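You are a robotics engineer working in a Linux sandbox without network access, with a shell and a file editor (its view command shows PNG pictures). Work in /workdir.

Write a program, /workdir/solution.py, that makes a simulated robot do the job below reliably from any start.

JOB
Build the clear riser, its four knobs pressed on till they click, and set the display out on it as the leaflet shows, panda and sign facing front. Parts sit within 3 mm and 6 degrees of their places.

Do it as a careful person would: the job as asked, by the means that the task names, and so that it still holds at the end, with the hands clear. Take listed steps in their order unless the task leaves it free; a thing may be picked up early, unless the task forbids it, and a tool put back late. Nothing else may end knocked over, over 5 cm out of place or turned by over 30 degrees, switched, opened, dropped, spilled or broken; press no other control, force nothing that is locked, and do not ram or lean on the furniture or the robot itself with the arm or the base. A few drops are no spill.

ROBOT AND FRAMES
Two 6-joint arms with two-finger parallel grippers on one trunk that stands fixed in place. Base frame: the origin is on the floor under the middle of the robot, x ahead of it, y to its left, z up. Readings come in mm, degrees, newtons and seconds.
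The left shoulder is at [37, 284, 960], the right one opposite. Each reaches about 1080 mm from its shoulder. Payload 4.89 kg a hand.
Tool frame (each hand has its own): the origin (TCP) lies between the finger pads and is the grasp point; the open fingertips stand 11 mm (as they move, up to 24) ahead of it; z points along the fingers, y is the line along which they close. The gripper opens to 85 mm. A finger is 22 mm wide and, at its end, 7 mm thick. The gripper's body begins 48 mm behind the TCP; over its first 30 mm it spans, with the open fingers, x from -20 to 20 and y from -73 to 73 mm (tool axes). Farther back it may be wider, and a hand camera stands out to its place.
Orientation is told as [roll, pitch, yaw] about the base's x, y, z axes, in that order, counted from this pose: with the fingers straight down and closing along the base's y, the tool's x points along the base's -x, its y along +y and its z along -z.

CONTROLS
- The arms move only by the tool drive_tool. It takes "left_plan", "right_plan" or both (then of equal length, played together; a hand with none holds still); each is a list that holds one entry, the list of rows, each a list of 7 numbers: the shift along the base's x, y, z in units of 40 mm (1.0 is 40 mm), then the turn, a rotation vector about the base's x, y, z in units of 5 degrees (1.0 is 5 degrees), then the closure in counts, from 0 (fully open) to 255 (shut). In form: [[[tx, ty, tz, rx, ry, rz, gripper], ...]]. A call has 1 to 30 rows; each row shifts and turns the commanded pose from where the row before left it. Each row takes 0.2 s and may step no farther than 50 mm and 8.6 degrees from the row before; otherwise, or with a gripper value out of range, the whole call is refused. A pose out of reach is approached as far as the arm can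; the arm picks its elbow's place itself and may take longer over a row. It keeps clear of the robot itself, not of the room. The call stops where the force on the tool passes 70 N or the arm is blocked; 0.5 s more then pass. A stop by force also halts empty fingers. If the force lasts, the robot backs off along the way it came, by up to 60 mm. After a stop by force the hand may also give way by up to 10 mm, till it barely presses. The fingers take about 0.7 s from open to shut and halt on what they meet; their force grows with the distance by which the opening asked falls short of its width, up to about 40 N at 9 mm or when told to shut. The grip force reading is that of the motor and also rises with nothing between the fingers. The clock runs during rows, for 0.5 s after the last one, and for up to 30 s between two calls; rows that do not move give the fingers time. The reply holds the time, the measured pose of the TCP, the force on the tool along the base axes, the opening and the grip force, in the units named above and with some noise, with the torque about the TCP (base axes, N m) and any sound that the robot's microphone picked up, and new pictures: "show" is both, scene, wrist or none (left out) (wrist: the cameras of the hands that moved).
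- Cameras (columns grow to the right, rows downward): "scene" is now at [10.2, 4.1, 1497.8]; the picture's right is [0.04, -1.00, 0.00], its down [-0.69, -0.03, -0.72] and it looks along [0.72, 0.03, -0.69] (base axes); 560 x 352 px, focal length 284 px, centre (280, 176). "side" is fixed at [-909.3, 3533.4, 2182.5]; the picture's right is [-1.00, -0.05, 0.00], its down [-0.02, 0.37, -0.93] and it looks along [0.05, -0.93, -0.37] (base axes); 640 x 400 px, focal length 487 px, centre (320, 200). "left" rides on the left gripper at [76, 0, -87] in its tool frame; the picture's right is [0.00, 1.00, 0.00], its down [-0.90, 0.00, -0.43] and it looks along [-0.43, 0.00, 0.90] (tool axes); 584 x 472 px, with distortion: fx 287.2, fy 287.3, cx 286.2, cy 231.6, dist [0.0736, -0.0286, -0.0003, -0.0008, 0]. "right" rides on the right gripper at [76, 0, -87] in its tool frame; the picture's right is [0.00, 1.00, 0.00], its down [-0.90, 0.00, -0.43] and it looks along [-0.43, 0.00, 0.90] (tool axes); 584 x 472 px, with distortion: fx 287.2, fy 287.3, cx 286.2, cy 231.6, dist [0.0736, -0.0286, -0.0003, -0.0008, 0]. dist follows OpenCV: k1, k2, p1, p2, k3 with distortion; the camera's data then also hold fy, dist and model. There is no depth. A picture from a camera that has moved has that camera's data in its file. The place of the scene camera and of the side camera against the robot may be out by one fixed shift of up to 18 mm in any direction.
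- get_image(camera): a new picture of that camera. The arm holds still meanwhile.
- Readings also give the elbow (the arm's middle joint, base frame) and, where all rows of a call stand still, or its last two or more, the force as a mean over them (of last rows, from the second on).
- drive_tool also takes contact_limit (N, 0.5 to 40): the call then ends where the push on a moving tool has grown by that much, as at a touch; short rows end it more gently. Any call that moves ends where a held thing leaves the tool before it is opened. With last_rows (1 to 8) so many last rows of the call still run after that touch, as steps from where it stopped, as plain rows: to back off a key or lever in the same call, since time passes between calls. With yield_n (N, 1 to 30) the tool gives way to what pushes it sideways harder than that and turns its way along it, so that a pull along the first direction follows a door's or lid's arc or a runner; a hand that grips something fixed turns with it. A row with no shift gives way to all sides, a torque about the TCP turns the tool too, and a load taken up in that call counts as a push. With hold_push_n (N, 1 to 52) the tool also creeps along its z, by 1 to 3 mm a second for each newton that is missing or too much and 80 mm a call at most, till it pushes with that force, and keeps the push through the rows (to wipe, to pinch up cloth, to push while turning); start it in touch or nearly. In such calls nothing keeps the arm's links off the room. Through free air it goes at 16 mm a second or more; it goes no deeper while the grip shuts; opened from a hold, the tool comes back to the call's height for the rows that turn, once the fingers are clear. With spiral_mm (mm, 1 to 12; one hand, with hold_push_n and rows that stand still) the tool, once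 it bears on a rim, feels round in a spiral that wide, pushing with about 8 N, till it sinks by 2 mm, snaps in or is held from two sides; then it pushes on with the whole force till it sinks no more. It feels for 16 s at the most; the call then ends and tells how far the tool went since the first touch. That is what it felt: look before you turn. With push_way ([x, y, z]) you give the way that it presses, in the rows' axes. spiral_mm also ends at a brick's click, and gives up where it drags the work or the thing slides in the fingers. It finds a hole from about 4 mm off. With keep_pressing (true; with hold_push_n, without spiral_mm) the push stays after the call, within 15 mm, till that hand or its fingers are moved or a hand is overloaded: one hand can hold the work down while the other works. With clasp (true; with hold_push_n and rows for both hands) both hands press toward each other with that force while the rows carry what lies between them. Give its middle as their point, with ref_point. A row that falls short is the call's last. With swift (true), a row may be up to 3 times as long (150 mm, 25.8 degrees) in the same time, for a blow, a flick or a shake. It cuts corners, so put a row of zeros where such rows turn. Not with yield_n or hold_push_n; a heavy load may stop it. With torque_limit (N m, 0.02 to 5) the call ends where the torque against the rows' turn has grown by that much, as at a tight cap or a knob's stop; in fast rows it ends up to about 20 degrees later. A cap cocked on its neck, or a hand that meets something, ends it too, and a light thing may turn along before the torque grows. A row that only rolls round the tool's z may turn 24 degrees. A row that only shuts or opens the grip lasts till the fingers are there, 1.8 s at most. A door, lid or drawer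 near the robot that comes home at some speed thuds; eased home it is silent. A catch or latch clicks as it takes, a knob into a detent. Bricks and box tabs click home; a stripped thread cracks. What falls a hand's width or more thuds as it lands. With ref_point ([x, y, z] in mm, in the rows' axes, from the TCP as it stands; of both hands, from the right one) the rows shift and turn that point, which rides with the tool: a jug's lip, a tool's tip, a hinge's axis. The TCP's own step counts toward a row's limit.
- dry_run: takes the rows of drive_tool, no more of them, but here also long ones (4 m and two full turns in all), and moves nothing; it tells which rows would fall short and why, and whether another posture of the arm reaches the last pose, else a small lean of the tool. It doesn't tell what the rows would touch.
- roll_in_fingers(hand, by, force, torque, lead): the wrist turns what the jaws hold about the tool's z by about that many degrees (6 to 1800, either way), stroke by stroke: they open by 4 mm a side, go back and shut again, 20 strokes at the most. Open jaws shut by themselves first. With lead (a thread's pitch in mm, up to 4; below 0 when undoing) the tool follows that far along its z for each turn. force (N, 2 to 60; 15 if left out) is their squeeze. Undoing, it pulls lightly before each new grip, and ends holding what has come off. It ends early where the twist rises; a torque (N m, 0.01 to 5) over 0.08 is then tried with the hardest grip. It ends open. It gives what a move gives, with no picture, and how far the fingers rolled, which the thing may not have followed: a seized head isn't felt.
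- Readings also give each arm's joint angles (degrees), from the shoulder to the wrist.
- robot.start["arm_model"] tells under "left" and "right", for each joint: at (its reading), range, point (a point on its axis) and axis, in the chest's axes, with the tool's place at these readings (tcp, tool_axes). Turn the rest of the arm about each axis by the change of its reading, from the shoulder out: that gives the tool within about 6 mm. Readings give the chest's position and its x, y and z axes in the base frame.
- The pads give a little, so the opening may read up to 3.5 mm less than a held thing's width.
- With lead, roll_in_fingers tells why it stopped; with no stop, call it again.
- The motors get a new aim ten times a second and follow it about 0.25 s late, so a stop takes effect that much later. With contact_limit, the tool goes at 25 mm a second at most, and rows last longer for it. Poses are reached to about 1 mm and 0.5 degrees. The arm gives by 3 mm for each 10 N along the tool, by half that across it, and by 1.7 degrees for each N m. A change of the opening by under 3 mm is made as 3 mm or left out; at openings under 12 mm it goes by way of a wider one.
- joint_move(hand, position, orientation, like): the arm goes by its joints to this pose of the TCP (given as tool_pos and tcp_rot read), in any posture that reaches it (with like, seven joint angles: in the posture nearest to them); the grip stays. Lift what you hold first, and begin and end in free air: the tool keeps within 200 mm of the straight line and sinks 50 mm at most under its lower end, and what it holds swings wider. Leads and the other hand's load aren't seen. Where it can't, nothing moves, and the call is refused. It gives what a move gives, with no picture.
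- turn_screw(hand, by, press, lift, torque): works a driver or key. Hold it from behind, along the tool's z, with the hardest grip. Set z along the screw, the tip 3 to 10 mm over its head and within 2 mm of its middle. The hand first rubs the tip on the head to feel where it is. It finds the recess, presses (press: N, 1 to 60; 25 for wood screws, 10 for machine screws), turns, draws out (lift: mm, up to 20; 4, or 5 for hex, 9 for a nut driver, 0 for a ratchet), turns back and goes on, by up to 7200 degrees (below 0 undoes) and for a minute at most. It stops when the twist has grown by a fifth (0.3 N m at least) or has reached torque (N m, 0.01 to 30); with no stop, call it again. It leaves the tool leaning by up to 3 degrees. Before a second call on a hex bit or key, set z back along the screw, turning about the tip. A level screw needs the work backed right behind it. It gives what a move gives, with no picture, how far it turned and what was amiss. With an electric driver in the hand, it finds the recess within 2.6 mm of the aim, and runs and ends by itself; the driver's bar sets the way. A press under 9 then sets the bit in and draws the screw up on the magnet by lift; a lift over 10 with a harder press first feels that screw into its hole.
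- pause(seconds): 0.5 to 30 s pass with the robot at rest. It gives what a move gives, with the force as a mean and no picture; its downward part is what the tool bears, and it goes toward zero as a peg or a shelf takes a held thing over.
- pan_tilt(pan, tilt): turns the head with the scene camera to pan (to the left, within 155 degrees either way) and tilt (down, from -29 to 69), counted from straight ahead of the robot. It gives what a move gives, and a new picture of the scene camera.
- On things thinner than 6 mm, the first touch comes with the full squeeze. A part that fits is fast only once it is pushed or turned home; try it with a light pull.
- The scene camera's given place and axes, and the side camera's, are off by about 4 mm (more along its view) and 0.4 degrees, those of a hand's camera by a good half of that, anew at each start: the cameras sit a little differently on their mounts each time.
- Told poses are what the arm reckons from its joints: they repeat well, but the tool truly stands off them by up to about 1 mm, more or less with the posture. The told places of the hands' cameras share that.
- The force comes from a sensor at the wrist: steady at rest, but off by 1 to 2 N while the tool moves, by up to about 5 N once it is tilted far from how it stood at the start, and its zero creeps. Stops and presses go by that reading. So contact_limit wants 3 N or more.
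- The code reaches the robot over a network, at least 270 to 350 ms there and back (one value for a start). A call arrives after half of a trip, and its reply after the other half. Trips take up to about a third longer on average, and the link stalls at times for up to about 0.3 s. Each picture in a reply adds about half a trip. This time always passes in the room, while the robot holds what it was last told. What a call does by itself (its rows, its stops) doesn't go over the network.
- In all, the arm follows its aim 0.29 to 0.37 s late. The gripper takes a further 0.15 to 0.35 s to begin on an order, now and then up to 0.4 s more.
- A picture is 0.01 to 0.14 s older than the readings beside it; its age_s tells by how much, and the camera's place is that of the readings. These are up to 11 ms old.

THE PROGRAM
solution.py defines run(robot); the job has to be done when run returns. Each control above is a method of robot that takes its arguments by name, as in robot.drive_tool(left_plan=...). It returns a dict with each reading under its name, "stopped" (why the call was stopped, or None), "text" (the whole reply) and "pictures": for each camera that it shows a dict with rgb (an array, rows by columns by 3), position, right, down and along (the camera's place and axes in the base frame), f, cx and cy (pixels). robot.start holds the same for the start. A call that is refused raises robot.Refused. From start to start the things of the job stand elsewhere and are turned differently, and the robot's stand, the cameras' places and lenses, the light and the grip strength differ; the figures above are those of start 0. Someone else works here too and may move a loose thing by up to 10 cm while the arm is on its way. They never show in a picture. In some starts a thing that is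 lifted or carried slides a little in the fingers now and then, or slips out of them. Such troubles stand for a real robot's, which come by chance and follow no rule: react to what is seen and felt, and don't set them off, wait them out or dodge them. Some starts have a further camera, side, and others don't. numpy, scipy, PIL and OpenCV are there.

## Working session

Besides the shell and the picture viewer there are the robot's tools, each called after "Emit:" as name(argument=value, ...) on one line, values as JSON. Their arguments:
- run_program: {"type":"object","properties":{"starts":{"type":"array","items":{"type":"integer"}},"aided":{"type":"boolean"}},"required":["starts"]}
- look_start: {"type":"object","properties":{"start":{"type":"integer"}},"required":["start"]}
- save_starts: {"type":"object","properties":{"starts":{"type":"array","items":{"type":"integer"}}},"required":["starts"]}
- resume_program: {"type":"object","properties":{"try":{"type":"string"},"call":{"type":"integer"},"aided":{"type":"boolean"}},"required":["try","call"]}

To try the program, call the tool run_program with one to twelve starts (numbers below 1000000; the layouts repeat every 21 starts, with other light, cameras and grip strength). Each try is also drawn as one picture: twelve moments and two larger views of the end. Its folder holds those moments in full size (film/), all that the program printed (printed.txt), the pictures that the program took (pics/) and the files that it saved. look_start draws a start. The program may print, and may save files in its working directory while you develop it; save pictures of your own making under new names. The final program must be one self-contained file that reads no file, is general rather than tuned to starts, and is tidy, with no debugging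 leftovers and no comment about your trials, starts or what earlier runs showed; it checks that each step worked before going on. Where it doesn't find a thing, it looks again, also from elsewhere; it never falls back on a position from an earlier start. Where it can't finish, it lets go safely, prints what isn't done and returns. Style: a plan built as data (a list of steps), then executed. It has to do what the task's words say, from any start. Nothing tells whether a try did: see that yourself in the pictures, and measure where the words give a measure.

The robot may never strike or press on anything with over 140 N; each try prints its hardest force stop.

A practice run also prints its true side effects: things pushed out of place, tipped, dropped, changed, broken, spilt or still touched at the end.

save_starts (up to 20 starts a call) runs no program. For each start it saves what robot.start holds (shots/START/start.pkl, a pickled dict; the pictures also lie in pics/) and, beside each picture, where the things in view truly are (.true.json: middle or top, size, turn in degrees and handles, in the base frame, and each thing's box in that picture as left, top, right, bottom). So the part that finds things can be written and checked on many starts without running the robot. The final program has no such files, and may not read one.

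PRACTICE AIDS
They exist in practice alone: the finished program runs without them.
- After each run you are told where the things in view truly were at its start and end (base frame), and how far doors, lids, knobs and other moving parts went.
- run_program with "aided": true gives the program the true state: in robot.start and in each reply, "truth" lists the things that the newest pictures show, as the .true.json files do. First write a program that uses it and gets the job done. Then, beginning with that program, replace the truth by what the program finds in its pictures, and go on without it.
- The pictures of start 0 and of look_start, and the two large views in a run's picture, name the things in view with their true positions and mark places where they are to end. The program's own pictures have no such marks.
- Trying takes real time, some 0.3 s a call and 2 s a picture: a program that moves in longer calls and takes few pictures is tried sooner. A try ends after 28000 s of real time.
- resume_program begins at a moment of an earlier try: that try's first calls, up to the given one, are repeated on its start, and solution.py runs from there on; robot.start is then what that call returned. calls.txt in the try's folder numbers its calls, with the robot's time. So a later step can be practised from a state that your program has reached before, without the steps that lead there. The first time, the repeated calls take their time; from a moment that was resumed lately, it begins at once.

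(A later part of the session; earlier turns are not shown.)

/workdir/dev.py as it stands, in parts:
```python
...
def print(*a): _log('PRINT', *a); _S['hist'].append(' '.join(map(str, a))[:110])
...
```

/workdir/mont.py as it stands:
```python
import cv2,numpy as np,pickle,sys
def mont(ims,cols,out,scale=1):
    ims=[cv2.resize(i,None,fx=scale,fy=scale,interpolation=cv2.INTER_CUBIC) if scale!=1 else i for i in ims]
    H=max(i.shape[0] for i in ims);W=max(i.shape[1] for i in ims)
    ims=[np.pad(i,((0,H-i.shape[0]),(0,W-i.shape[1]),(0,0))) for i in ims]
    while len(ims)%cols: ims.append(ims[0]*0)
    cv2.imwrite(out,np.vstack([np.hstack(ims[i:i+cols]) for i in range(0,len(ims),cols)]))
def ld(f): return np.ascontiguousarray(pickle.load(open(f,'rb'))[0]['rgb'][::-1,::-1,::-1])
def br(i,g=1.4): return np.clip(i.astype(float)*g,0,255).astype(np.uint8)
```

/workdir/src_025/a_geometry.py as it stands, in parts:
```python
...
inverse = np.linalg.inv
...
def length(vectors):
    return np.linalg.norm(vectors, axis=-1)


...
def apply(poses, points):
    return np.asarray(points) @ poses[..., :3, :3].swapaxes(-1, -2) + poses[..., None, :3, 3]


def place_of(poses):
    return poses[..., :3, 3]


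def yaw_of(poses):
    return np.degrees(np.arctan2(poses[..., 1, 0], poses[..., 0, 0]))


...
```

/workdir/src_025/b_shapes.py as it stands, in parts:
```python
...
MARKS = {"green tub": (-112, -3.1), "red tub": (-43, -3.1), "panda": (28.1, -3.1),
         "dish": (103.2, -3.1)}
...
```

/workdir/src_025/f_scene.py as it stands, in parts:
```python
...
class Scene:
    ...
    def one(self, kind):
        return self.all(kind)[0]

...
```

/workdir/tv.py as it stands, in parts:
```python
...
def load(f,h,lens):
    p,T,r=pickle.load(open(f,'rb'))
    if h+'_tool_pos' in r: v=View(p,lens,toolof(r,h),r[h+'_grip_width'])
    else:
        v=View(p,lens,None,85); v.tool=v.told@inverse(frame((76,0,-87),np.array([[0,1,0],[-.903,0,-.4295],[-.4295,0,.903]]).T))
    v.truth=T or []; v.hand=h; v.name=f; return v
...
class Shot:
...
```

```bash
cd /workdir && cat src/c_vision.py
```

```text
# -------------------------------------------------------------------------------------- vision

# Ranges of hue, saturation and value, in a picture balanced so that the table is (1, 1, 1).
COLOURS = {
    "table": ((-60, 300), (0, 0.14), (0.4, 1.7)),
    "wood": ((22, 37), (0.33, 0.8), (0.25, 1.9)),
    "yellow": ((38, 58), (0.4, 1), (0.5, 9)),
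    "orange": ((9, 27), (0.55, 1), (0.5, 9)),
    "blue": ((205, 238), (0.28, 1), (0.25, 9)),
    "green": ((140, 200), (0.14, 1), (0.08, 0.9)),
    "red": ((-14, 12), (0.4, 1), (0.15, 1.4)),
    "foil": ((105, 153), (0.55, 1), (0.1, 9)),
    "lawn": ((58, 110), (0.3, 1), (0.12, 1.3)),
    "purple": ((-75, 20), (0.13, 0.6), (0.15, 1.1)),
    "brass": ((34, 60), (0.45, 1), (0.15, 9)),
    "rim": ((18, 42), (0.25, 1), (0.5, 9)),
    "paper": ((25, 70), (0.055, 0.32), (0.5, 9)),
    "label": ((25, 60), (0.15, 0.62), (0.4, 9)),
    "glare": ((-60, 300), (0, 0.2), (1.5, 9)),
    "black": ((-60, 300), (0, 1), (0, 0.4)),
    "gleam": ((-60, 300), (0, 0.4), (0.8, 9)),
    "line": ((-60, 300), (0, 0.5), (0.5, 9)),
}
BITS = {name: 1 << i for i, name in enumerate(COLOURS)}
HIDDEN = 1 << len(COLOURS)


def bits_of(part):
    return sum(BITS[name] for name in part.colour.split())


def square(size):
    return np.ones((size, size), np.uint8)


def backdrop(image, size):
    """The image without its bright streaks and specks that are narrower than so many pixels."""
    return cv2.morphologyEx(image, cv2.MORPH_OPEN, square(size))


@dataclass
class Lens:
    """Corrections to a hand camera: shift (3), turn (3), focal length in percent; table colour."""
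    error: np.ndarray = field(default_factory=lambda: np.zeros(7))
    grey: np.ndarray = None


class View:
    """One picture of a hand camera, with the pose of the tool that took it."""

    def __init__(self, picture, lens, tool, opening):
        self.picture, self.lens, self.tool, self.opening = picture, lens, tool, opening
        self.rgb = cv2.GaussianBlur(picture["rgb"].astype(np.float32), (0, 0), 0.7)
        self.size = np.array(self.rgb.shape[1::-1])
        left, _, right = np.linalg.svd([picture[axis] for axis in ("right", "down", "along")])
        self.told = frame(picture["position"], (left @ right).T)
        self.correct()

    def correct(self):
        self.camera = nudged(self.told, self.lens.error[:6])
        self.eye = place_of(self.camera)

    def project(self, points):
        """Pixel positions of points; those behind the camera land far outside the picture."""
        picture, local = self.picture, (points - self.eye) @ self.camera[:3, :3]
        x, y = (local[..., i] / np.maximum(local[..., 2], 1) for i in (0, 1))
        k1, k2, p1, p2, k3 = picture["dist"]
        r = np.minimum(x * x + y * y, 2)
        gain, zoom = 1 + r * (k1 + r * (k2 + r * k3)), 1 + self.lens.error[6] / 100
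        u = (x * gain + 2 * p1 * x * y + p2 * (r + 2 * x * x)) * picture["f"] * zoom
        v = (y * gain + 2 * p2 * x * y + p1 * (r + 2 * y * y)) * picture["fy"] * zoom
        return np.stack([u + picture["cx"] - 0.5, v + picture["cy"] - 0.5], -1)

    def lookup(self, image, pixels):
        """The nearest pixels' values; what lies outside gets the value of the border."""
        index = np.clip(pixels + 0.5, 0, self.size - 1).astype(np.int32)
        return image[index[..., 1], index[..., 0]]

    def cover(self, mask, pose, part):
        points = apply(pose, part.points)
        points = points[(points - self.eye) @ self.camera[:3, 2] > 10]
        if len(points):
            corners = self.project(points).round().astype(np.int32)
            cv2.fillConvexPoly(mask, cv2.convexHull(corners), 1)

    @cached_property
    def own_hand(self):
        mask = np.zeros(self.rgb.shape[:2], np.uint8)
        mask[[0, -1]] = mask[:, [0, -1]] = 1
        for part in finger_parts(self.opening) + [PALM]:
            self.cover(mask, self.tool, part)
        return mask

    def hidden(self, others=(), thing=None):
        """The pixels that show the hand, or other things that may hide the thing or pass for it."""
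        mask = self.own_hand.copy()
        for other in others:
            hides = {"solid": True, "print": True, "line": other.rides_on(thing),
                     "support": thing and thing.shape.radius > 90 and not thing.rides_on(other)}
            for part in other.shape.parts:
                if hides.get(part.role):
                    self.cover(mask, other.pose, part)
        return cv2.dilate(mask, square(5)) > 0

    def behind(self, other, thing):
        """Whether a small thing stands wholly beyond another one."""
        far, near = (length(apply(item.pose, item.shape.points)[:, :2] - self.eye[:2])
                     for item in (other, thing))
        return other.kind in PORTABLE and far.min() > near.max()

    @cached_property
    def colours(self):
        """For each pixel, the bits of all the colours that it might be."""
        balanced = (self.rgb / self.lens.grey).astype(np.float32)
        hue, saturation, value = cv2.split(cv2.cvtColor(balanced, cv2.COLOR_RGB2HSV))
        grey = balanced.mean(-1)
        also = {"line": grey > 1.1 * backdrop(grey, 7) + 0.02,
                "gleam": grey > 1.3 * backdrop(grey, 13),
                "rim": saturation > backdrop(saturation, 13) + 0.17}
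        bits = np.zeros(hue.shape, np.int32)
        for name, (hues, saturations, values) in COLOURS.items():
            match = ((hue - hues[0]) % 360 <= hues[1] - hues[0]) & also.get(name, True)
            match &= (saturation >= saturations[0]) & (saturation <= saturations[1])
            match &= (value >= values[0]) & (value <= values[1])
            if name in also:
                match = cv2.dilate(match.astype(np.uint8), square(9 if name == "gleam" else 3)) > 0
            bits[match] |= BITS[name]
        return bits


def table_grid(spacing):
    """Points on the part of the table plane that the arms reach."""
    x, y = np.meshgrid(np.arange(520, 1160, spacing), np.arange(-700, 780, spacing), indexing="ij")
    return np.stack([x, y, np.full(x.shape, TABLE)], -1)


def balance(views):
    """The colour of the table, which fills most of these views of one camera."""
    points = table_grid(10)[10:-12, 30:-30].reshape(-1, 3)
    seen = np.vstack([view.lookup(view.rgb, pixels)[~view.lookup(view.hidden(), pixels)]
                      for view in views for pixels in [view.project(points)]])
    grey = np.median(seen[seen.min(1) > 0.7 * seen.max(1)], axis=0)
    for _ in range(3):
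        grey = np.median(seen[(seen / grey).min(1) > 0.88 * (seen / grey).max(1)], axis=0)
    return grey


def table_outline(views):
    """The four corners of the stretch of table top that the views show."""
    points = table_grid(3)
    votes = sum(np.where(view.lookup(view.colours, pixels) & BITS["table"], 1, -1)
                * ~view.lookup(view.hidden(), pixels)
                for view in views for pixels in [view.project(points)])
    bare = backdrop((votes > 0).astype(np.uint8), 7)
    _, labels, stats, _ = cv2.connectedComponentsWithStats(bare)
    top = points[labels == 1 + stats[1:, cv2.CC_STAT_AREA].argmax()]
    return cv2.boxPoints(cv2.minAreaRect(top[:, :2].astype(np.float32)))


def sky():
    """Directions spread evenly over the upper half of a sphere."""
    height, angle = (np.arange(130) + 0.5) / 130, np.arange(130) * np.pi * (3 - 5 ** 0.5)
    return np.c_[np.c_[np.cos(angle), np.sin(angle)] * np.sqrt(1 - height ** 2)[:, None], height]


SKY = sky()


@cache
def template(shape, rest):
    """The shape resting on level ground: its pose, sample points on its surface and on rings
    around it, their colours, which are on the surface, and their weights from each direction."""
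    pose = shape.resting(rest)
    points, normals, bits = shape.samples
    body = apply(pose, shape.points)
    corners = body[ConvexHull(body[:, :2]).vertices] * (1, 1, 0)
    ring = trace(corners, length(corners - np.roll(corners, 1, 0)).sum() / 40)
    outward = np.cross(np.roll(ring, -1, 0) - np.roll(ring, 1, 0), Z)
    ring += outward / length(outward)[:, None] * (5 + shape.radius / 25)
    ring = np.vstack([ring, ring + min(body[:, 2].max(), 90) * Z]) if shape.solids else ring[:0]
    ways = SKY @ pose[:3, :3]
    weights, ring_weights = (ways @ normals.T).clip(min=0), np.ones((len(ways), len(ring)))
    for part in shape.solids:
        weights *= ~part.crossed(points, ways[:, None], 0, 1e3)
        ring_weights *= ~part.crossed(apply(inverse(pose), ring), ways[:, None], -1e3, 1e3)
    return (pose, np.vstack([apply(pose, points), ring]),
            np.r_[bits, np.full(len(ring), bits_of(shape.parts[0]))],
            np.arange(len(points) + len(ring)) < len(points), np.c_[weights, ring_weights])


class Matcher:
    """Tells how well the colours in some views agree with a shape at rest on given spots.

    The surface has to show its colours, and the rings around it other ones."""

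    def __init__(self, thing, views, others, rest):
        self.shape, self.views = thing.shape, views
        self.rest, *self.samples, self.weights = template(thing.shape, rest)
        self.images = [np.where(view.hidden(others, thing), HIDDEN, view.colours) for view in views]

    def tally(self, poses, stride=1):
        """Summed over the views: how much is in sight and how much of that disagrees,
        each for the surface and for the rings."""
        points, bits, surface = (column[::stride] for column in self.samples)
        world = apply(poses, points).astype(np.float32)
        middle = apply(poses, [points.mean(0)])[..., 0, :]
        groups = np.c_[surface, ~surface] / len(points)
        sight, wrong = np.zeros((2,) + poses.shape[:-2] + (2,))
        for view, image in zip(self.views, self.images):
            way = np.einsum("...i,...ij->...j", view.eye - middle, poses[..., :3, :3])
            found = view.lookup(image, view.project(world))
            weight = self.weights[:, ::stride][(way @ SKY.T).argmax(-1)] * (found != HIDDEN)
            sight += weight @ groups
            wrong += (weight * ((found & bits > 0) != surface)) @ groups
        return sight, wrong

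    def score(self, poses, stride=1):
        sight, wrong = self.tally(poses, stride)
        return 0.6 * sight[..., 0] - wrong[..., 0] - wrong[..., 1]

    def likeness(self, pose, least=0.01):
        """The share of the surface that agrees, less what the rings speak against it;
        0 if too little is in sight."""
        sight, wrong = self.tally(pose)
        return 1 - (wrong[0] + wrong[1]) / sight[0] if sight[0] > least else 0

    def climb(self, pose, step, turn):
        """The best pose nearby on the same level."""
        while step > 0.4:
            dx, dy, yaw = grid([0, -step, step], [0, -step, step], np.unique([0, -turn, turn]))
            poses = np.vstack([pose[None], pose @ level(dx, dy, 0, yaw)])
            best = self.score(poses).round(9).argmax()
            pose = poses[best]
            if best == 0:
                step, turn = step / 2, turn / 2
        return pose

    def search(self, spots, allowed, step):
        """The best pose, at any yaw, on a grid of spots; None if the colour is nowhere."""
        main = self.shape.parts[0]
        height = apply(self.rest, main.points)[:, 2].mean()
        hits = sum(view.lookup(image, view.project(spots + height * Z)) & bits_of(main) > 0
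                   for view, image in zip(self.views, self.images))
        hits = cv2.GaussianBlur(hits * allowed * 1.0, (0, 0), self.shape.radius / step / 2.5)
        likely = allowed & (hits > 0.15 * hits.max())
        spots = spots[likely][np.argsort(-hits[likely])[:2000]]
        if len(spots) == 0:
            return None
        repeat = self.shape.repeat if abs(self.rest[2, 2]) > 0.99 else 360
        turn = min(np.degrees(step / self.shape.radius) * 1.5, 20) if repeat > 15 else 0
        poses = frame(spots)[:, None] @ about(Z, np.arange(0, repeat, turn or repeat))
        poses = poses.reshape(-1, 4, 4)
        for stride, keep in ((13, 4000), (3, 300), (1, 4)):
            scores = np.concatenate([self.score(poses[i:i + 5000], stride)
                                     for i in range(0, len(poses), 5000)])
            poses = poses[np.argsort(-scores)[:keep]]
        return max((self.climb(pose, step / 2, turn / 2) for pose in poses), key=self.score)


def contour(view, things):
    """Points on the outlines of the things as the view sees them, the outlines' normals in the
    picture, and which of the points are on printed lines."""
    found = []
    for thing in things:
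        eye = apply(inverse(thing.pose), [view.eye])[0]
        for part in thing.shape.parts:
            if part.role in ("clear", "floor"):
                continue
            first, second = part.silhouette(eye)
            ray = (first + second) / 2 - eye
            spans = view.picture["f"] * length(np.cross(second - first, ray)) / length(ray) ** 2
            edge, share = spread_over(spans, np.clip(spans.sum() / 150, 2.5, 8))
            way = (second - first)[edge]
            points = first[edge] + share * way
            found.append((apply(thing.pose, points),
                          apply(thing.pose, points + way / length(way)[:, None]),
                          np.full(len(points), part.role == "line")))
    points, onward, is_line = (np.concatenate(column) for column in zip(*found))
    seen = np.ones(len(points), bool)
    for thing in things:
        local = apply(inverse(thing.pose), np.vstack([view.eye, points]))
        for solid in thing.shape.solids:
            seen &= ~solid.crossed(local[0], local[1:] - local[0], 0, 1)
    way = view.project(onward[seen]) - view.project(points[seen])
    return points[seen], way[:, ::-1] * (1, -1) / (length(way)[:, None] + 1e-9), is_line[seen]


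def edges(view, things, hidden, reach):
    """Outline points of the things, the pixels of the edges found near them, and their normals."""
    points, across, is_line = contour(view, things)
    pixels = view.project(points)
    offsets = np.arange(-reach - 4, reach + 4.01, 0.25)
    probes = (pixels[:, None] + offsets[:, None] * across[:, None]).astype(np.float32)
    profile = cv2.remap(view.rgb, probes[..., 0], probes[..., 1], cv2.INTER_CUBIC)

    def at(shift):
        return profile[:, 16 + shift:len(offsets) - 16 + shift]

    ridge = np.minimum(length(at(0) - at(-14)), length(at(0) - at(14)))
    ridge *= at(0)[..., 0] > at(-14)[..., 0] / 2 + at(14)[..., 0] / 2
    strength = np.where(is_line[:, None], ridge, length(at(3) - at(-3)))
    sharp = np.where(is_line[:, None], length(2 * at(0) - at(-9) - at(9)), strength)
    rows, last = np.arange(len(points)), strength.shape[1] - 3
    peak = (strength * (1 - 0.3 * (offsets[16:-16] / reach) ** 2)).argmax(1).clip(2, last)
    for _ in range(4):
        peak = (peak + np.argmax([sharp[rows, peak + i] for i in (-1, 0, 1)], 0) - 1).clip(2, last)
    low, middle, high = (sharp[rows, peak + i] for i in (-2, 0, 2))
    bend = np.minimum(low - 2 * middle + high, -1e-6)
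    shift = offsets[16:-16][peak] + np.clip(0.25 * (low - high) / bend, -0.3, 0.3)
    found = pixels + shift[:, None] * across
    good = (strength[rows, peak] > 6) & (abs(shift) < reach - 0.6)
    good &= ~view.lookup(hidden, pixels) & ~view.lookup(hidden, found)
    return points[good], found[good], across[good]


def misfit(view, points, found, across):
    return ((view.project(points) - found) * across).sum(-1)


def refine(things, views, others, spread, reaches=(5, 3, 2, 2)):
    """Move the first thing, which bears the rest, so that all outlines meet the edges in the views.

    `spread` tells how far it may be off along and about the base's axes; 0 holds that motion
    fixed. Returns how many outline points then lie on an edge, and what share that is of those
    in sight."""
    spread = np.array(spread, float)
    free = spread > 0
    masks = [view.hidden([other for other in others if not view.behind(other, things[0])], things[0])
             for view in views]
    start, middle = things[0].pose, things[0].centre

    def motion(values):
        change = np.zeros(6)
        change[free] = values * spread[free]
        return nudged(frame(), change, middle)

    values = np.zeros(free.sum())
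    for reach in reaches:
        sightings = [edges(view, things, mask, reach) for view, mask in zip(views, masks)]
        undo = inverse(motion(values))

        def residuals(trial):
            moved = motion(trial) @ undo
            return np.concatenate([misfit(view, apply(moved, points), *rest)
                                   for view, (points, *rest) in zip(views, sightings)])

        values = least_squares(lambda trial: np.r_[residuals(trial), trial * reach / 4], values,
                               loss="cauchy", f_scale=reach / 4, max_nfev=12).x
        things[0].pose = motion(values) @ start
    agreeing = (abs(residuals(values)) < 0.8).sum()
    in_sight = sum((~view.lookup(mask, view.project(contour(view, things)[0]))).sum()
                   for view, mask in zip(views, masks))
    return agreeing, agreeing / max(in_sight, 1)


def best_fit(thing, starts, views, others, least=0.5, spread=(3, 3, 4, 3, 3, 3)):
    """Refine a thing from several starts; it takes the best pose if that fits well enough."""
    expected, fits = thing.pose, []
    for thing.pose in starts:
        fits.append((*refine([thing], views, others, spread, (8, 5, 3, 2)), thing.pose))
    _, share, pose = max(fits, key=lambda fit: fit[0])
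    thing.pose = pose if share > least else expected
    return share > least


def read_sign(sign, view):
    """Of the four poses in which the sign has the same outline, take the one that its lettering
    tells: the headline is at the top of its front, and its foot and its back are plain."""
    def lettered(low, high):
        x, z = grid(np.arange(-25, 25), np.arange(low, high))
        pixels = view.project(apply(sign.pose, np.c_[x, np.full(len(x), -2), z]))
        dark, light = np.percentile(view.lookup(view.rgb, pixels)[:, 1], (25, 92))
        return light > 1.5 * dark

    if apply(inverse(sign.pose), [view.eye])[0, 1] > 0:
        sign.pose = sign.pose @ about(Z, 180)
    if not lettered(44, 53):
        turn = (0, 180, 0) if lettered(30, 40) else (0, 0, 180)
        sign.pose = nudged(sign.pose, [0, 0, 0, *turn], sign.shape.middle)


def read_post(post, views, others):
    """Fit a lying post by its gleam, for it mirrors the table and its outline hardly shows. Its
    peg is the end that gleams farther beyond the shoulder. Tells whether it is a post at all."""
    sights = [np.float32(~view.hidden(others, post)) for view in views]
    shades = [np.log(view.rgb.mean(-1) + 8) for view in views]
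    gleams = [cv2.GaussianBlur((shade - backdrop(shade, 25) - 0.3) * sight, (0, 0), 2)
              for shade, sight in zip(shades, sights)]

    def seen(images, poses, points):
        pixels = [view.project(apply(poses, points)).T[::-1] for view in views]
        return np.array([map_coordinates(*pair, order=1).T for pair in zip(images, pixels)])

    def shine(poses, along=np.linspace(-53, 53, 23), most=np.inf):
        line = np.c_[np.where(abs(along) < 42, -3.7, -1.8), 0 * along, along]
        return seen(gleams, poses, line).clip(max=most).mean((0, 2))

    def steps(poses, radius, along):
        angles, out = np.radians(np.arange(-45, 46, 10)), 0.8 * np.sign(along) * Z
        arc = np.c_[-radius * np.cos(angles), radius * np.sin(angles), 0 * angles + along]
        fall = seen(shades, poses, arc - out) - seen(shades, poses, arc + out)
        return fall * seen(sights, poses, arc)

    # These poses lie in the middle of its barrel, with z along it and -x upward.
    middle = frame(55.5 * Z)
    pose, propped = post.pose @ middle, True
    for count, step in ((7, 2), (2, 0.7)):
        span = np.arange(-count, count + 1) * step
        side, turn, up, tilt = grid(span, span, *[1.5 * span if propped else 0] * 2)
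        poses = pose @ level(-up, side, 0) @ turned(np.c_[turn, tilt, 0 * up])
        best = (shine(poses) - 0.003 * (abs(up) + abs(tilt))).argmax()
        pose, propped = poses[best], up[best] or tilt[best]
    poses = pose @ level(0, 0, np.arange(-30, 30, 0.1))
    inside, beyond = np.r_[-54:-44, 45:55], np.r_[-63:-57, 58:64]
    best = (shine(poses, inside, 0.1) - shine(poses, beyond, 0.1)).argmax()
    poses = poses[max(best - 50, 0):best + 50]
    tips = sum(steps(poses, 3.6, end).clip(min=0).mean((0, 2)) for end in (-55.5, 55.5))
    shoulders = sum(abs(steps(poses, 7.5, end)).mean((0, 2)) for end in (-42.5, 42.5))
    shoulders *= abs(np.arange(len(poses)) - tips.argmax()) < 18
    pose = poses[shoulders.argmax()] @ about(X, 180 * (tips.argmax() < shoulders.argmax()))
    post.pose = pose @ inverse(middle)
    return min(tips.max(), shoulders.max()) > 0.12 and shine(pose[None])[0] > 0.1


def calibrate(deck, views, others):
    """Fit the errors of one camera, and the deck's pose, to the deck's outlines in its views.
    Returns how many points of the outlines then lie on an edge."""
    start, lens = deck.pose, views[0].lens
    spread = np.array([30, 30, 10, 2, 2, 2, 0.3, 0.3, 0.3, 0.7])
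    values = np.r_[0, 0, 0, lens.error] / spread

    def adopt(trial):
        (x, y, yaw), lens.error = np.split(trial * spread, [3])
        deck.pose = start @ level(x, y, 0, yaw)
        for view in views:
            view.correct()

    for reach in (9, 6, 4, 2.5, 2):
        sightings = [edges(view, [deck], view.hidden(others), reach) for view in views]
        undo = inverse(deck.pose)

        def residuals(trial):
            adopt(trial)
            return np.concatenate([misfit(view, apply(deck.pose @ undo, points), *rest)
                                   for view, (points, *rest) in zip(views, sightings)]
                                  + [trial * reach / 8] * 8)

        values = least_squares(residuals, values, loss="cauchy", f_scale=reach / 5, max_nfev=25).x
        adopt(values)
    return (abs(residuals(values)) < 0.5).sum()
```

```bash
cd /workdir && ls; ls runs 2>/dev/null | tail -40; cat fr.py; cat sh.py; cat rs.py; cat tv.py
```

```text
ba.py
ba2.py
base.py
both.sh
build.sh
cal0.pkl
cal0b.pkl
dev.py
drop.py
dump.py
e1.py
e2.py
ed.py
ex.py
f2.py
f3.py
f4.py
fit.py
fr.py
id014.pkl
kin.py
lens010.pkl
lg.py
lg.sh
m1.py
m2.py
m3.py
meas.py
mock.py
mont.py
ortho.py
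pics
pr.sh
r1.py
r2.py
r3.py
r4.py
rs.py
runs
sh.py
shots
shp.py
solution.py
src
src_010
src_013
src_015
src_017
src_023
src_025
start0
t1.py
t10.py
t11.py
t12.py
t13.py
t14.py
t15.py
t16.py
t17.py
t18.py
t19.py
t2.py
t20.py
t21.py
t22.py
t23.py
t24.py
t25.py
t26.py
t27.py
t28.py
t29.py
t3.py
t30.py
t31.py
t32.py
t33.py
t34.py
t35.py
t36.py
t37.py
t38.py
t39.py
t4.py
t40.py
t41.py
t5.py
t6.py
t7.py
t8.py
t9.py
tumb.py
tv.py
v
worlds.pkl
x1.py
x2.py
x3.py
x4.py
x5.py
x6.py
x7.py
x8.py
022_start0
022_start10
022_start2
022_start6
022_start7
022_start9
023_start11
023_start12
023_start15
023_start17
023_start19
023_start23
023_start27
023_start8
024_start45
024_start47
024_start48
024_start49
024_start50
024_start52
024_start53
024_start54
024_start55
024_start57
024_start59
024_start61
025_start63
025_start64
025_start65
025_start67
025_start68
025_start70
025_start71
025_start72
025_start73
025_start77
025_start79
025_start81
026_start63
027_start63
"""fr.py RUN: compact story of each fumble or slip"""
import sys,glob,re
for d in sorted(glob.glob(f'/workdir/runs/{sys.argv[1]}_start*')):
    if sys.argv[2:] and d.split('start')[1] not in sys.argv[2:]: continue
    print('==',d.split('/')[-1]); ev=None
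    def flush():
        if ev:
            o=[]; 
            for e in ev:
                if o and o[-1][0]==e: o[-1][1]+=1
                else: o.append([e,1])
            o=[e+(f'x{n}' if n>1 else '') for e,n in o]; print(' ',' '.join(o if len(o)<16 else o[:9]+['…%d…'%(len(o)-13)]+o[-4:]))
    for l in open(d+'/log.txt'):
        t=l[:7].strip()
        if 'STEP' in l or ' END ' in l: flush(); ev=None
        if 'GRADE' in l or ' END ' in l or 'Error' in l: print(' ',l[7:].strip().replace('PRINT ','')[:260]); continue
        m=re.search(r'FUMBLE (.*) row',l)
        if m: ev=(ev or [])+[f'{t[:-2]} DROP {m[1]}']; skip=True; continue
        if 'PRINT' in l and 'riser is built' not in l:
            s=l.split('PRINT ')[1].strip(); s=s if 'FAILED' in s or 'Stopped' in s else s.split(': ',1)[1].replace('; trying again','').replace('the ','')
            s=s.replace(' is not where it was put','≠put').replace(' is not where it was','≠was').replace(' slipped out of fingers',' OUT').replace('fingers did not close on ','noclose ').replace(' as they should','').replace('fingers met something above ','met ')
            if ev and 'DROP' in ev[-1] and 'OUT' in s: continue
            ev=(ev or [t[:-2]])+['!'+s[:90]]
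        m=re.search(r'identify (.*?) (True|False) ([a-z][a-z 0-9]*?) \[(.*?)\].*?(err \[(.*?)\].*tilt [\d.]+/(\w+)|no truth)',l)
        if m and ev:
            e=max(abs(float(x)) for x in m[6].split()) if m[6] else 99; z=float(m[4].split()[2])
            ev.append('id-no' if m[2]=='False' else f'id({m[3][:9].replace(" ","")}/{m[7]}'+(f' e{e:.0f}' if e>2.5 else '')+')')
        m=re.search(r' plan .*-> \[(.*?)\] ([LR] c[\d.]+)',l)
        if m and ev and not ev[-1].startswith('mv'): ev.append('mv')
    flush()
from tv import *
a=sys.argv[1:]; marks='-n' not in a; a=[x for x in a if x!='-n']
S=shots(a[0],*map(int,a[1:])); sheet(S,min(len(S),3 if len(S)!=4 else 2),marks=marks)
"""rs.py RUN PICTURE [extra ...]: dev build that restores the job's state of that picture; prints the call to resume at"""
import sys,glob,pickle,base64,os,re
run,n=sys.argv[1],int(sys.argv[2]); f=glob.glob(f'/workdir/runs/{run}/p{n:03d}_*.pkl')[0]
d=pickle.load(open(f,'rb'))
st={k:d.get(k) for k in ('things','sides','held','grasp','step','placed','handle','asked','lenses','clicked')}; st['hand']=f[-5]
os.system('./build.sh dev')
open('solution.py','a').write('''
import base64 as _b64
_ST = _pk.loads(_b64.b64decode(%r))
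def _restore(robot):
    robot.start = robot.pause(seconds=0.5); job = Job(robot); _S['job'] = job; job.scene.sides = _ST['sides']
    T = job.scene.things = [Thing(k, p, lost=l) for k, p, o, r, l, pl in _ST['things']]
    at = lambda i: None if i is None else T[i]
    for t, e in zip(T, _ST['things']):
        t.attach(at(e[2]))
        if e[5]: t.rim, t.measured, t.seats = *e[5][:2], [Seat(at(b), p, r) for b, p, r in e[5][2]]
        elif t.on: t.rim = {'post': 13, 'sign': 12, 'deck': 15, 'knob': 8.5}.get(t.kind, 14 * ('tin' in t.kind))
    for h in job.hands.values():
        h.lens.error, h.lens.grey = _ST['lenses'][h.name[0]]; h.asked = h.opening
        if h.name[0] == _ST['hand'] and _ST['held'] is not None:
            h.held, h.grasp, h.asked, h.handle = T[_ST['held']], _ST['grasp'], _ST['asked'], Handle(**_ST['handle'])
    job.placed = {k: T[i] for k, i in (_ST['placed'] or {}).items()}; job.clicked = {T[i] for i in _ST['clicked'] or []}
    return job
def _extra(job, robot): pass
def _run(robot):
    job = _restore(robot)
    if _extra(job, robot): return
    for step in PLAN[[s.title for s in PLAN].index(_ST['step']):]:
        try: job.attempt(step)
        except Failure as f: job.give_up(); print('Stopped', f); return
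    print('done')
'''%base64.b64encode(pickle.dumps(st)).decode()+''.join(open(a+'.py').read() for a in sys.argv[3:]))
print('resume at call',d['call'],d['step'])
"""offline helpers"""
import glob,pickle,time,sys
for _f in sorted(glob.glob('/workdir/src/[a-z]_*.py')): exec(compile(open(_f).read(),_f,'exec'))
from mont import mont,br
np.set_printoptions(precision=1,suppress=True,linewidth=190)
def toolof(r,h): return frame(r[h+'_tool_pos'],Rotation.from_euler('xyz',r[h+'_tcp_rot'],degrees=True).as_matrix()@np.diag([-1.,1,-1]))
def load(f,h,lens):
    p,T,r=pickle.load(open(f,'rb'))
    if h+'_tool_pos' in r: v=View(p,lens,toolof(r,h),r[h+'_grip_width'])
    else:
        v=View(p,lens,None,85); v.tool=v.told@inverse(frame((76,0,-87),np.array([[0,1,0],[-.903,0,-.4295],[-.4295,0,.903]]).T))
    v.truth=T or []; v.hand=h; v.name=f; return v
def survey_views(d,pat='s[012]'):
    L={'left':Lens(),'right':Lens()}; V=[]
    for h in L:
        vs=[load(f,h,L[h]) for f in sorted(glob.glob(f'{d}/{pat}{h[0]}.pkl'))]; L[h].grey=balance(vs); V+=vs
    return V,L
def draw(v,things,g=1.3,k=1,hid=False):
    im=br(v.picture['rgb'][...,::-1],g).copy()
    if hid: m=v.hidden(); im[m&~(cv2.erode(m.astype(np.uint8),np.ones((3,3)))>0)]=(255,0,255)
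    if k!=1: im=cv2.resize(im,None,fx=k,fy=k,interpolation=cv2.INTER_CUBIC)
    for t in things:
        P=contour(v,[t])[0]
        for u in ((v.project(P)+.5)*k-.5).round().astype(int):
            if 0<=u[0]<im.shape[1] and 0<=u[1]<im.shape[0]: im[u[1],u[0]]=(255,255,0)
    return im[::-1,::-1].copy()
def crop(v,t,size=200,g=1.4,things=None,kmax=5):
    uv=v.project(apply(t.pose,t.shape.points)); m=(uv.max(0)+uv.min(0))/2; k=min(kmax,(size-10)/(np.ptp(uv,axis=0).max()+10)); c=size/2
    im=br(cv2.warpAffine(v.picture['rgb'][...,::-1],np.array([[-k,0,c+k*m[0]],[0,-k,c+k*m[1]]]),(size,size),flags=cv2.INTER_CUBIC),g).copy()
    for o in things or [t]:
        P=contour(v,[o])[0]
        for p in (c-k*(v.project(P)-m)).round().astype(int):
            if 0<=p.min() and p.max()<size: im[p[1],p[0]]=(255,255,0)
    return im
DIRS=sorted(glob.glob('/workdir/runs/005_start*')+glob.glob('/workdir/runs/007_start*'),key=lambda d:int(d.split('start')[1])%21)
class Shot:
    def __init__(s,f):
        d=pickle.load(open(f,'rb')); s.__dict__.update(d); s.name=f
        d['picture']['rgb']=cv2.imdecode(d['picture']['rgb'],1)
        s.view=View(d['picture'],Lens(d['error'],d['grey']),d['tool'],d['opening'])
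        s.scene=Scene(); s.scene.sides=d['sides']
        T=[Thing(k,p,lost=l) for k,p,o,r,l,pl in d['things']]
        for t,e in zip(T,d['things']): t.attach(T[e[2]] if e[2] is not None else None); t.rim,t.measured=e[5][:2] if e[5] else (0,False)
        s.scene.things=s.things=T; s.held=T[d['held']] if d['held'] is not None else None
def shots(run,*nums): return [Shot(glob.glob(f'/workdir/runs/{run}/p{n:03d}_*.pkl')[0]) for n in nums]
def sheet(S,cols=3,out='v/a.png',k=1,marks=True,g=1.3):
    ims=[]
    for s in S:
        im=draw(s.view,[t for t in s.things if not t.lost] if marks else [],g=g,k=k); cv2.putText(im,s.name.split('runs/')[1][:-4],(4,14),0,.45,(0,255,255)); ims.append(im)
    mont(ims,cols,out)
```

```bash
cd /workdir && python fr.py 025; for s in 65 70 72 81; do echo == $s; grep -n -B7 -A3 "deck is not where it was;" runs/025_start$s/log.txt | cut -c1-190 | head -24; done
```

```text
== 025_start63
  1041 !met truffle id(upright/0) mv !met truffle id(upright/0) mv !met truffle id(upright/0) …44… id(upright/0) mv !met truffle !Stopped: too many attempts. Not done: lay truffle 1 in the dish; lay truffle 2 in the dish
  END cpu 178 calls 841 pics 294
  GRADE knob unseen; knob unseen; knob unseen; knob unseen; tub [-1.0, -2.4, 0.0] y-0 t0; panda [-2.1, -1.8, 0.0] y-0 t0; BAD truffle far y0 t0; BAD truffle far y0 t0; truffle [-0.3, 2.8, 0.2] y0 t0
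== 025_start64
  END cpu 74 calls 409 pics 100
  GRADE knob unseen; knob unseen; knob unseen; knob unseen; sign unseen; panda [-0.8, -1.7, 0.0] y2 t0
== 025_start65
  992 !panda OUT id(lying135/103) mv id(lying135/103) mv !noclose panda id(lying180/96) mv …8… mv id(upright/0) mv !deck≠was
  END cpu 163 calls 593 pics 162
  GRADE knob unseen; knob unseen; knob unseen; knob unseen; sign unseen
== 025_start67
  361 !sign OUT id-nox21 !Stopped: the sign is nowhere to be seen. Not done: stand the sign in its slot; set the yel
  END cpu 102 calls 387 pics 150
  GRADE BAD tin far y0 t0; BAD tin far y0 t0; BAD tin far y0 t0; knob unseen; knob unseen; knob unseen; knob unseen; BAD sign far y-18 t15; BAD deck far y-1 t0; BAD tub far y-79 t0; BAD tub far y-79 t0; BAD panda far y-89 t0; BAD dish far y-7 t0; BAD truffle far
== 025_start68
  624 !knob OUT id(upright/0) mv
  1085 !truffle OUT id(upright/0) mv
  END cpu 81 calls 454 pics 116
  GRADE knob unseen; knob unseen; knob unseen; knob unseen; sign unseen; panda [-0.6, -2.0, 0.0] y0 t0
== 025_start70
  377 !yellow tin≠was id(upright/0) mv
  1013 !deck≠was
  1110 !met truffle id(upright/0)
  1214 !deck≠was mv
  END cpu 90 calls 529 pics 147
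  GRADE BAD post far y0 t0; knob unseen; knob unseen; knob unseen; knob unseen; panda [1.1, -1.8, 0.0] y-2 t0; dish [-1.0, -2.4, 0.0] y1 t0; truffle [-1.1, -2.4, 0.2] y0 t0; truffle [0.2, -2.4, 0.2] y0 t0
== 025_start71
  982 !panda≠was id(upright/0) mv
  1117 !met truffle id(upright/0) mv !met truffle id(upright/0) mv !met truffle id(upright/0) mv !met truffle id(upright/0) mv !met truffle id(upright/0)
  END cpu 114 calls 565 pics 164
  GRADE knob unseen; knob unseen; knob unseen; knob unseen; sign unseen; BAD truffle [-3.0, -1.3, 0.2] y0 t0; truffle [-2.2, -1.3, 0.2] y0 t0; BAD truffle [-0.4, -3.3, 0.2] y0 t0
== 025_start72
  1003 !met truffle id(upright/0) mv !met truffle id(upright/0)
  1282 !deck≠was mv
  END cpu 96 calls 527 pics 143
  GRADE knob unseen; knob unseen; knob unseen; knob unseen; sign unseen; tub [0.3, -1.8, 0.0] y-0 t0; tub [0.3, -2.2, 0.0] y-1 t0; panda [-0.8, -1.5, 0.0] y-4 t0; BAD dish [1.1, -3.1, 0.0] y-1 t0; truffle [0.7, -2.0, 0.2] y0 t0; BAD truffle [-0.9, -3.0, 0.2] y0 
== 025_start73
  455 !orange tin≠was id(upright/0) mv
  1067 !truffle≠put id(upright/0) mv !met truffle id(upright/0) mv !met truffle id(upright/0) …47… id(upright/0) mv !met truffle !Stopped: too many attempts. Not done: lay truffle 1 in the dish; lay truffle 2 in the dish
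  END cpu 182 calls 856 pics 310
  GRADE knob unseen; knob unseen; knob unseen; knob unseen; tub [-1.9, -0.1, 0.0] y-0 t0; panda [-1.1, -1.8, 0.0] y1 t0; BAD dish [-3.1, -0.2, 0.0] y-0 t0; BAD truffle far y0 t0; BAD truffle far y0 t0; BAD truffle [-2.3, -6.2, 0.2] y0 t0
== 025_start77
  END cpu 70 calls 416 pics 100
  GRADE knob unseen; knob unseen; knob unseen; knob unseen; sign unseen; truffle [-2.0, -0.6, 0.2] y0 t0
== 025_start79
  723 !knob OUT id(lying0/None e99) mv id(lying0/None e99) mv id(upright/None e99) mv
  1214 !panda≠put id-nox3 id(lying270/101) mv id(upright/0) mv !panda OUT id(upright/0) mv !panda≠put !Stopped: the panda is nowhere to be seen. Not done: set the panda on its mark; lay truffle
  END cpu 135 calls 622 pics 179
  GRADE BAD tin far y0 t88; knob unseen; knob unseen; knob unseen; knob unseen; sign unseen; BAD panda far y-101 t100; BAD truffle far y0 t0; BAD truffle far y0 t0; BAD truffle far y0 t0
== 025_start81
  746 !noclose knob id(upsidedo/None e99) mv id(lying0/None e99) mv id(upright/None e99) mv
  1244 !deck≠was
  1312 !met truffle id(upright/0) mv !met truffle id(upright/0) mv !met truffle id(upright/0) …18… mv !met truffle id(upright/0) mv
  END cpu 160 calls 808 pics 249
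  GRADE knob unseen; knob unseen; knob unseen; knob unseen; sign unseen; BAD truffle [-3.0, -0.1, 0.2] y0 t0
== 65
778-1474.5   #527 r 4 d [0. 0. 0.] g 120  -> [841.1, -62.9, 897.2] F [0.2, -0.9, 0.5] w 45.6 0.0 
779-1476.6   #528 r 5 d [ 0.   0.  73.2] g 120  -> [841.0, -62.5, 970.3] F [0.6, -1.0, -1.1] w 45.6 0.1 
780-1476.6   look p143_check_r 
781-1476.6   confirm deck False n 0 share 0.00 like 0.00 [842.7 -33.8 845. ] -90.6 err [-0.3  0.2  0. ] yaw 0.4 tilt 0.0/0
782-1479.6   #530 r 7 d [-20.2  -5.6 110. ] g 120  -> [820.4, -68.2, 1079.9] F [0.5, -1.3, -1.0] w 45.6 0.1 
783-1479.6   look p144_check_r 
784-1479.6   confirm deck False n 6 share 0.75 like 0.75 [842.7 -33.8 845. ] -90.6 err [-0.3  0.2  0. ] yaw 0.4 tilt 0.0/0
785:1479.6 PRINT set the panda on its mark: the deck is not where it was; trying again
786-1486.6   #532 r 24 d [-34.7 102.3 -68.4] g 0  -> [786.1, 33.8, 1012.2] F [0.7, -1.3, -0.6] w 85.3 0.2 
787-1486.6   look p145_search_r 
788-1491.7   #534 r 18 d [  -0.4 -135.6   -0.7] g 0  -> [786.4, -101.4, 1011.8] F [-0.9, 0.1, -0.4] w 85.3 0.1 
== 70
565-1008.3   #384 r 4 d [0. 0. 0.] g 121  -> [836.5, -6.3, 897.3] F [0.4, -0.7, 0.2] w 44.4 0.0 
566-1010.3   #385 r 5 d [ 0.   0.  73.6] g 121  -> [835.5, -6.3, 970.8] F [0.3, -1.1, -0.2] w 44.4 0.1 
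567-1010.3   look p101_check_r 
568-1010.3   confirm deck False n 1 share 0.25 like 0.00 [837.4  20.4 845. ] -90.0 err [-0.6  0.4  0. ] yaw -0.0 tilt 0.0/0
569-1013.3   #387 r 7 d [-38.4 -13.4 110. ] g 121  -> [797.6, -19.4, 1080.3] F [0.3, -0.5, -0.1] w 44.4 0.0 
570-1013.3   look p102_check_r 
571-1013.3   confirm deck False n 6 share 0.38 like 0.83 [837.4  20.4 845. ] -90.0 err [-0.6  0.4  0. ] yaw -0.0 tilt 0.0/0
572:1013.3 PRINT set the panda on its mark: the deck is not where it was; trying again
573-1018.2   #389 r 16 d [-167.6 -500.6  -20.3] g 121  -> [629.8, -520.2, 1060.5] F [0.2, -0.4, -0.7] w 44.4 0.1 
574-1022.8   #390 l 15 d [ 150.3 -430.7  -48.3] g 0  -> [780.1, 88.4, 1011.3] F [-0.4, 0.1, 0.0] w 85.2 0.0 
575-1022.8   look p103_search_l 
--
687-1208.8   #466 l 4 d [0. 0. 0.] g 135  -> [834.1, 134.8, 916.1] F [-0.3, -0.2, 0.3] w 45.1 19.3 
688-1211.2   #467 l 7 d [ 2.9 -3.4 61.1] g 135  -> [837.3, 131.3, 977.6] F [-0.5, 0.2, -1.0] w 45.1 19.5 
689-1211.2   look p128_set_down_l held err [0.2 1.1 0.5] yaw -0.1 tilt 0.2/0
690-1211.2   confirm deck False n 29 share 0.63 like 0.77 [838.   19.2 845. ] -91.1 err [-0.  -0.8  0. ] yaw -1.1 tilt 0.0/0
691-1214.7   #469 l 10 d [  0.   0. 110.] g 135  -> [836.8, 131.1, 1086.8] F [-0.3, -0.2, -1.5] w 45.1 19.6 
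692-1214.7   look p129_set_down_l held err [0.7 0.9 0.7] yaw -0.1 tilt 0.2/0
693-1214.7   confirm deck False n 43 share 0.78 like 0.78 [838.   19.2 845. ] -91.1 err [-0.  -0.8  0. ] yaw -1.1 tilt 0.0/0
694:1214.7 PRINT look the display over: the deck is not where it was; trying again
695-1218.8   #471 l 12 d [-55.8 -44.  -59.3] g 135  -> [781.2, 87.8, 1027.9] F [-0.2, 0.4, -0.6] w 45.1 19.5 
696-1218.8   look p130_search_l held err [-0.   1.2 -0.4] yaw 0.0 tilt 15.1/15
697-1223.9   #473 l 18 d [  -0.2 -136.5  -16.4] g 135  -> [781.2, -49.5, 1011.1] F [0.2, 0.2, -1.4] w 45.1 19.7 
== 72
719-1276.2   #489 l 4 d [0. 0. 0.] g 135  -> [832.7, 234.5, 915.9] F [0.2, -0.4, 1.9] w 45.2 21.4 
720-1279.2   #490 l 10 d [  1.6  -1.7 133.7] g 135  -> [833.9, 233.0, 1049.3] F [0.5, -0.2, 0.1] w 45.2 21.2 
721-1279.2   look p131_set_down_l held err [-0.1  0.6  0.4] yaw 0.6 tilt 0.4/1
722-1279.2   confirm deck False n 32 share 0.63 like 0.57 [836.5 121.2 845. ] -90.4 err [-0.5  0.2  0. ] yaw -1.4 tilt 0.0/0
723-1282.8   #492 l 10 d [ -2.4   0.2 110. ] g 135  -> [832.1, 233.1, 1159.3] F [0.3, -0.7, -0.3] w 45.2 20.8 
724-1282.8   look p132_set_down_l held err [0.1 1.7 0.4] yaw 0.6 tilt 0.4/1
725-1282.8   confirm deck False n 48 share 0.73 like 0.81 [836.5 121.2 845. ] -90.4 err [-0.5  0.2  0. ] yaw -1.4 tilt 0.0/0
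726:1282.8 PRINT look the display over: the deck is not where it was; trying again
727-1287.1   #494 l 14 d [ -52.6  -44.  -129.9] g 135  -> [779.1, 189.6, 1029.9] F [0.2, -0.2, 0.3] w 45.2 21.3 
728-1287.1   look p133_search_l held err [-0.4  0.6 -0.4] yaw 0.1 tilt 15.2/15
729-1292.2   #496 l 18 d [   0.4 -136.4  -18.4] g 135  -> [779.0, 53.1, 1011.3] F [0.1, 0.3, -0.4] w 45.2 21.6 
== 81
671-1240.0   #481 r 4 d [0. 0. 0.] g 121  -> [846.7, 55.3, 897.5] F [1.1, 0.5, 1.1] w 44.5 0.0 
672-1242.0   #482 r 5 d [ 0.   0.  76.1] g 121  -> [846.8, 55.4, 973.0] F [1.3, 0.6, 0.5] w 44.5 0.2 
673-1242.0   look p116_check_r 
674-1242.0   confirm deck False n 0 share 0.00 like 0.00 [846.1  85.4 845. ] -86.5 err [0.1 0.4 0. ] yaw -0.5 tilt 0.0/0
675-1244.9   #484 r 7 d [-34.  -10.8 110. ] g 121  -> [812.3, 45.0, 1083.8] F [1.2, 0.5, 1.2] w 44.5 0.1 
676-1244.9   look p117_check_r 
677-1244.9   confirm deck False n 3 share 0.75 like 0.00 [846.1  85.4 845. ] -86.5 err [0.1 0.4 0. ] yaw -0.5 tilt 0.0/0
678:1244.9 PRINT set the panda on its mark: the deck is not where it was; trying again
679-1249.9   #486 r 17 d [-182.3 -565.   -23.8] g 121  -> [630.0, -520.5, 1059.5] F [0.5, -0.1, 0.8] w 44.5 0.1 
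680-1254.5   #487 l 13 d [ 159.1 -367.7  -48.7] g 0  -> [789.3, 152.3, 1011.3] F [-0.8, 1.8, -0.2] w 85.1 0.2 
681-1254.5   look p118_search_l 
```

```bash
cd /workdir && cat > t42.py <<'E'
"""end accuracy: deck on plinth, things on deck (truth), and the program's gauge of the deck"""
from tv import *
import os
rows=[]
for d in sorted(sum([glob.glob(f'runs/{r}_start*') for r in sys.argv[1:]],[])):
    if not os.path.exists(d+'/endtruth.pkl'): continue
    g=sorted(glob.glob(d+'/p*_look_at_ends_*.pkl'))
    S=[pickle.load(open(f,'rb')) for f in g]
    k=[i for i,s in enumerate(S) if s['step']=='measure the deck']
    if not k: continue
    n=int(g[k[-1]].split('/p')[1][:3])
    s=Shot(glob.glob(f'{d}/p{n+1:03d}_*')[0]); deck,pl=s.scene.one('deck'),s.scene.one('plinth')
    T=pickle.load(open(d+'/endtruth.pkl','rb'))
    get=lambda n:[o for o in T if n in o['name'] and 'block' not in o['name'] and 'rest' not in o['name']]
    D=deck.pose; loc=lambda o,P=D: apply(inverse(P),[o['centre']])[0,:2]
    out=[]
    for n_,w in [('deck',(0,0)),('tub',MARKS['green tub']),('tub',MARKS['red tub']),('panda',MARKS['panda']),('dish',MARKS['dish'])]:
        o=min(get(n_),key=lambda o:length(loc(o)-w)); out.append(loc(o)-w)
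    p=loc(get('plinth')[0],pl.pose)
    print(d[5:],'deck local',place_of(deck.local)[:2]-(0,35.5),'%.2f'%yaw_of(deck.local),'| true plinth',p,'| true rel gauge',*out)
    rows.append(np.r_[place_of(deck.local)[:2]-(0,35.5),p,np.ravel(out)])
R=np.array(rows); R[abs(R)>6]=np.nan
np.set_printoptions(precision=2); print(np.nanmean(R,0)); print(np.nanstd(R,0))
E
python t42.py 023 024 025
```

```text
023_start11 deck local [-0.2  0.1] -0.28 | true plinth [-0.2  0.7] | true rel gauge [-0.3  0.1] [0.7 1.1] [-0.3 -0.1] [-749.2  264.2] [-0.5 -0.5]
023_start12 deck local [-0.1 -1.4] 0.20 | true plinth [-0.5  0.4] | true rel gauge [0.2 1.3] [0.1 1.5] [-0.9  1.2] [  333.  -1035.8] [-0.   1.4]
023_start17 deck local [-0.  -0.2] 0.33 | true plinth [0.1 0.6] | true rel gauge [0.2 0.3] [68.2  0.8] [-0.8  0.8] [ 0.1 -0.9] [-0.  -0.6]
023_start19 deck local [1.4 1.7] -1.09 | true plinth [-1.6 -0.2] | true rel gauge [ 1.8 -1.4] [-159.2   78.8] [-228.2   78.8] [424.7 102.5] [161.5 -54.4]
023_start27 deck local [ 0.2 -0.1] 0.24 | true plinth [0.9 0.5] | true rel gauge [0.7 0.1] [0.7 1.7] [1.7 1.4] [0.6 0.1] [-0.5  0.7]
023_start8 deck local [0.2 0.2] 0.11 | true plinth [0.2 0.2] | true rel gauge [ 0.9 -0.5] [0.9 1.6] [-0.1 -0.4] [-0.2 -0.4] [-0.3  0.6]
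024_start45 deck local [ 0.  -0.5] 0.16 | true plinth [0.3 0.3] | true rel gauge [0.8 0.3] [0.7 1.4] [-0.3 -0.8] [ 1.6 -0.1] [0.5 0.6]
024_start48 deck local [ 0.4 -0. ] 0.11 | true plinth [1.  0.8] | true rel gauge [-0.4  0.3] [0.6 1. ] [-0.4 -0.4] [0.5 0.3] [ 0.4 -0.1]
024_start53 deck local [ 0.3 -0.7] 0.05 | true plinth [-0.1 -0.3] | true rel gauge [-0.8 -0.1] [-0.9 -0.1] [-0.8  1.7] [-1.  -0.5] [-0.   0.2]
024_start54 deck local [ 0.7 -1.2] 0.00 | true plinth [0.6 0.1] | true rel gauge [-0.9  0.9] [-0.9  1.9] [0.1 1.3] [ 495.8 -275.3] [-1.1  0.1]
024_start55 deck local [-0.2 -1.4] 0.23 | true plinth [ 0.1 -0.3] | true rel gauge [0.8 0.6] [0.8 0.6] [2.8 2.3] [ 0.7 -1.1] [0.6 0.6]
024_start57 deck local [ 1.5 -2.2] -0.06 | true plinth [-0.6 -0.3] | true rel gauge [-1.   0.4] [-1.   1.5] [-1.   1.5] [-1.1 -0.5] [-0.2  0.4]
024_start61 deck local [ 1.1 -0.5] 0.24 | true plinth [0.3 0.2] | true rel gauge [-0.4  0.2] [0.6 0.2] [-1.4  0.1] [-0.5 -0.2] [-0.6 -0.4]
025_start63 deck local [ 0.5 -1. ] 0.06 | true plinth [0.9 0.2] | true rel gauge [-0.5  0.7] [0.5 0.4] [-0.5 -1. ] [-1.6 -0.4] [-0.7  0.2]
025_start64 deck local [1.4 0.2] 0.28 | true plinth [-0.5  0.4] | true rel gauge [-0.9 -0.3] [0.1 1.5] [-0.9  0.1] [-2.  -1.3] [-1.1  0.2]
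025_start65 deck local [0.  0.3] -0.10 | true plinth [0.4 1.3] | true rel gauge [0.1 0.5] [2.1 0.5] [0.1 0.2] [ 1.  -0.1] [-0.1  1.6]
025_start68 deck local [ 1.4 -0.4] -0.01 | true plinth [1.  0.4] | true rel gauge [0.  0.3] [-2.   0.8] [ 0.  -0.1] [-1.1 -1. ] [-0.2  0.1]
025_start70 deck local [-1.8 -1.3] 0.12 | true plinth [-0.3 -0.6] | true rel gauge [1.4 0.2] [1.4 0.2] [1.4 0.3] [ 2.3 -0.7] [ 0.2 -1.6]
025_start71 deck local [-0.9 -0.3] 0.13 | true plinth [-0.2  0.6] | true rel gauge [1.  0.4] [1.  0.8] [-0.  1.] [0.9 0.2] [-0.2 -0.7]
025_start72 deck local [-1.  -1.6] -0.00 | true plinth [-0.6 -0.1] | true rel gauge [1. 1.] [ 0.9 -0.1] [ 0.9 -0.2] [-0.2  0.6] [ 1.7 -0.7]
025_start73 deck local [ 1.4 -0.6] -0.10 | true plinth [2.3 1.2] | true rel gauge [0.2 1.3] [-0.8  2.1] [0.2 1.7] [0.1 0.3] [-2.   1.8]
025_start77 deck local [-0.1 -0.3] 0.20 | true plinth [-0.3 -0.3] | true rel gauge [ 0.1 -0.6] [0.1 0.9] [0.1 0.1] [ 1.  -0.8] [-1.1 -0.7]
025_start79 deck local [-0.1  0.1] 0.14 | true plinth [0.8 0.6] | true rel gauge [ 1.4 -1. ] [ 0.2 -0.5] [ 1.2 -0.8] [-10.   58.4] [ 0.2 -1.7]
025_start81 deck local [ 1.3 -1.4] 0.22 | true plinth [0.1 0.2] | true rel gauge [-1.2  0.2] [-0.5  2.1] [-1.5 -0.1] [-1.4  0.5] [-2.3  1. ]
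[ 0.32 -0.52  0.17  0.27  0.18  0.21  0.24  0.95 -0.02  0.42 -0.02 -0.32 -0.33  0.11]
[0.83 0.8  0.75 0.47 0.82 0.62 0.91 0.71 1.02 0.9  1.12 0.54 0.84 0.89]
```

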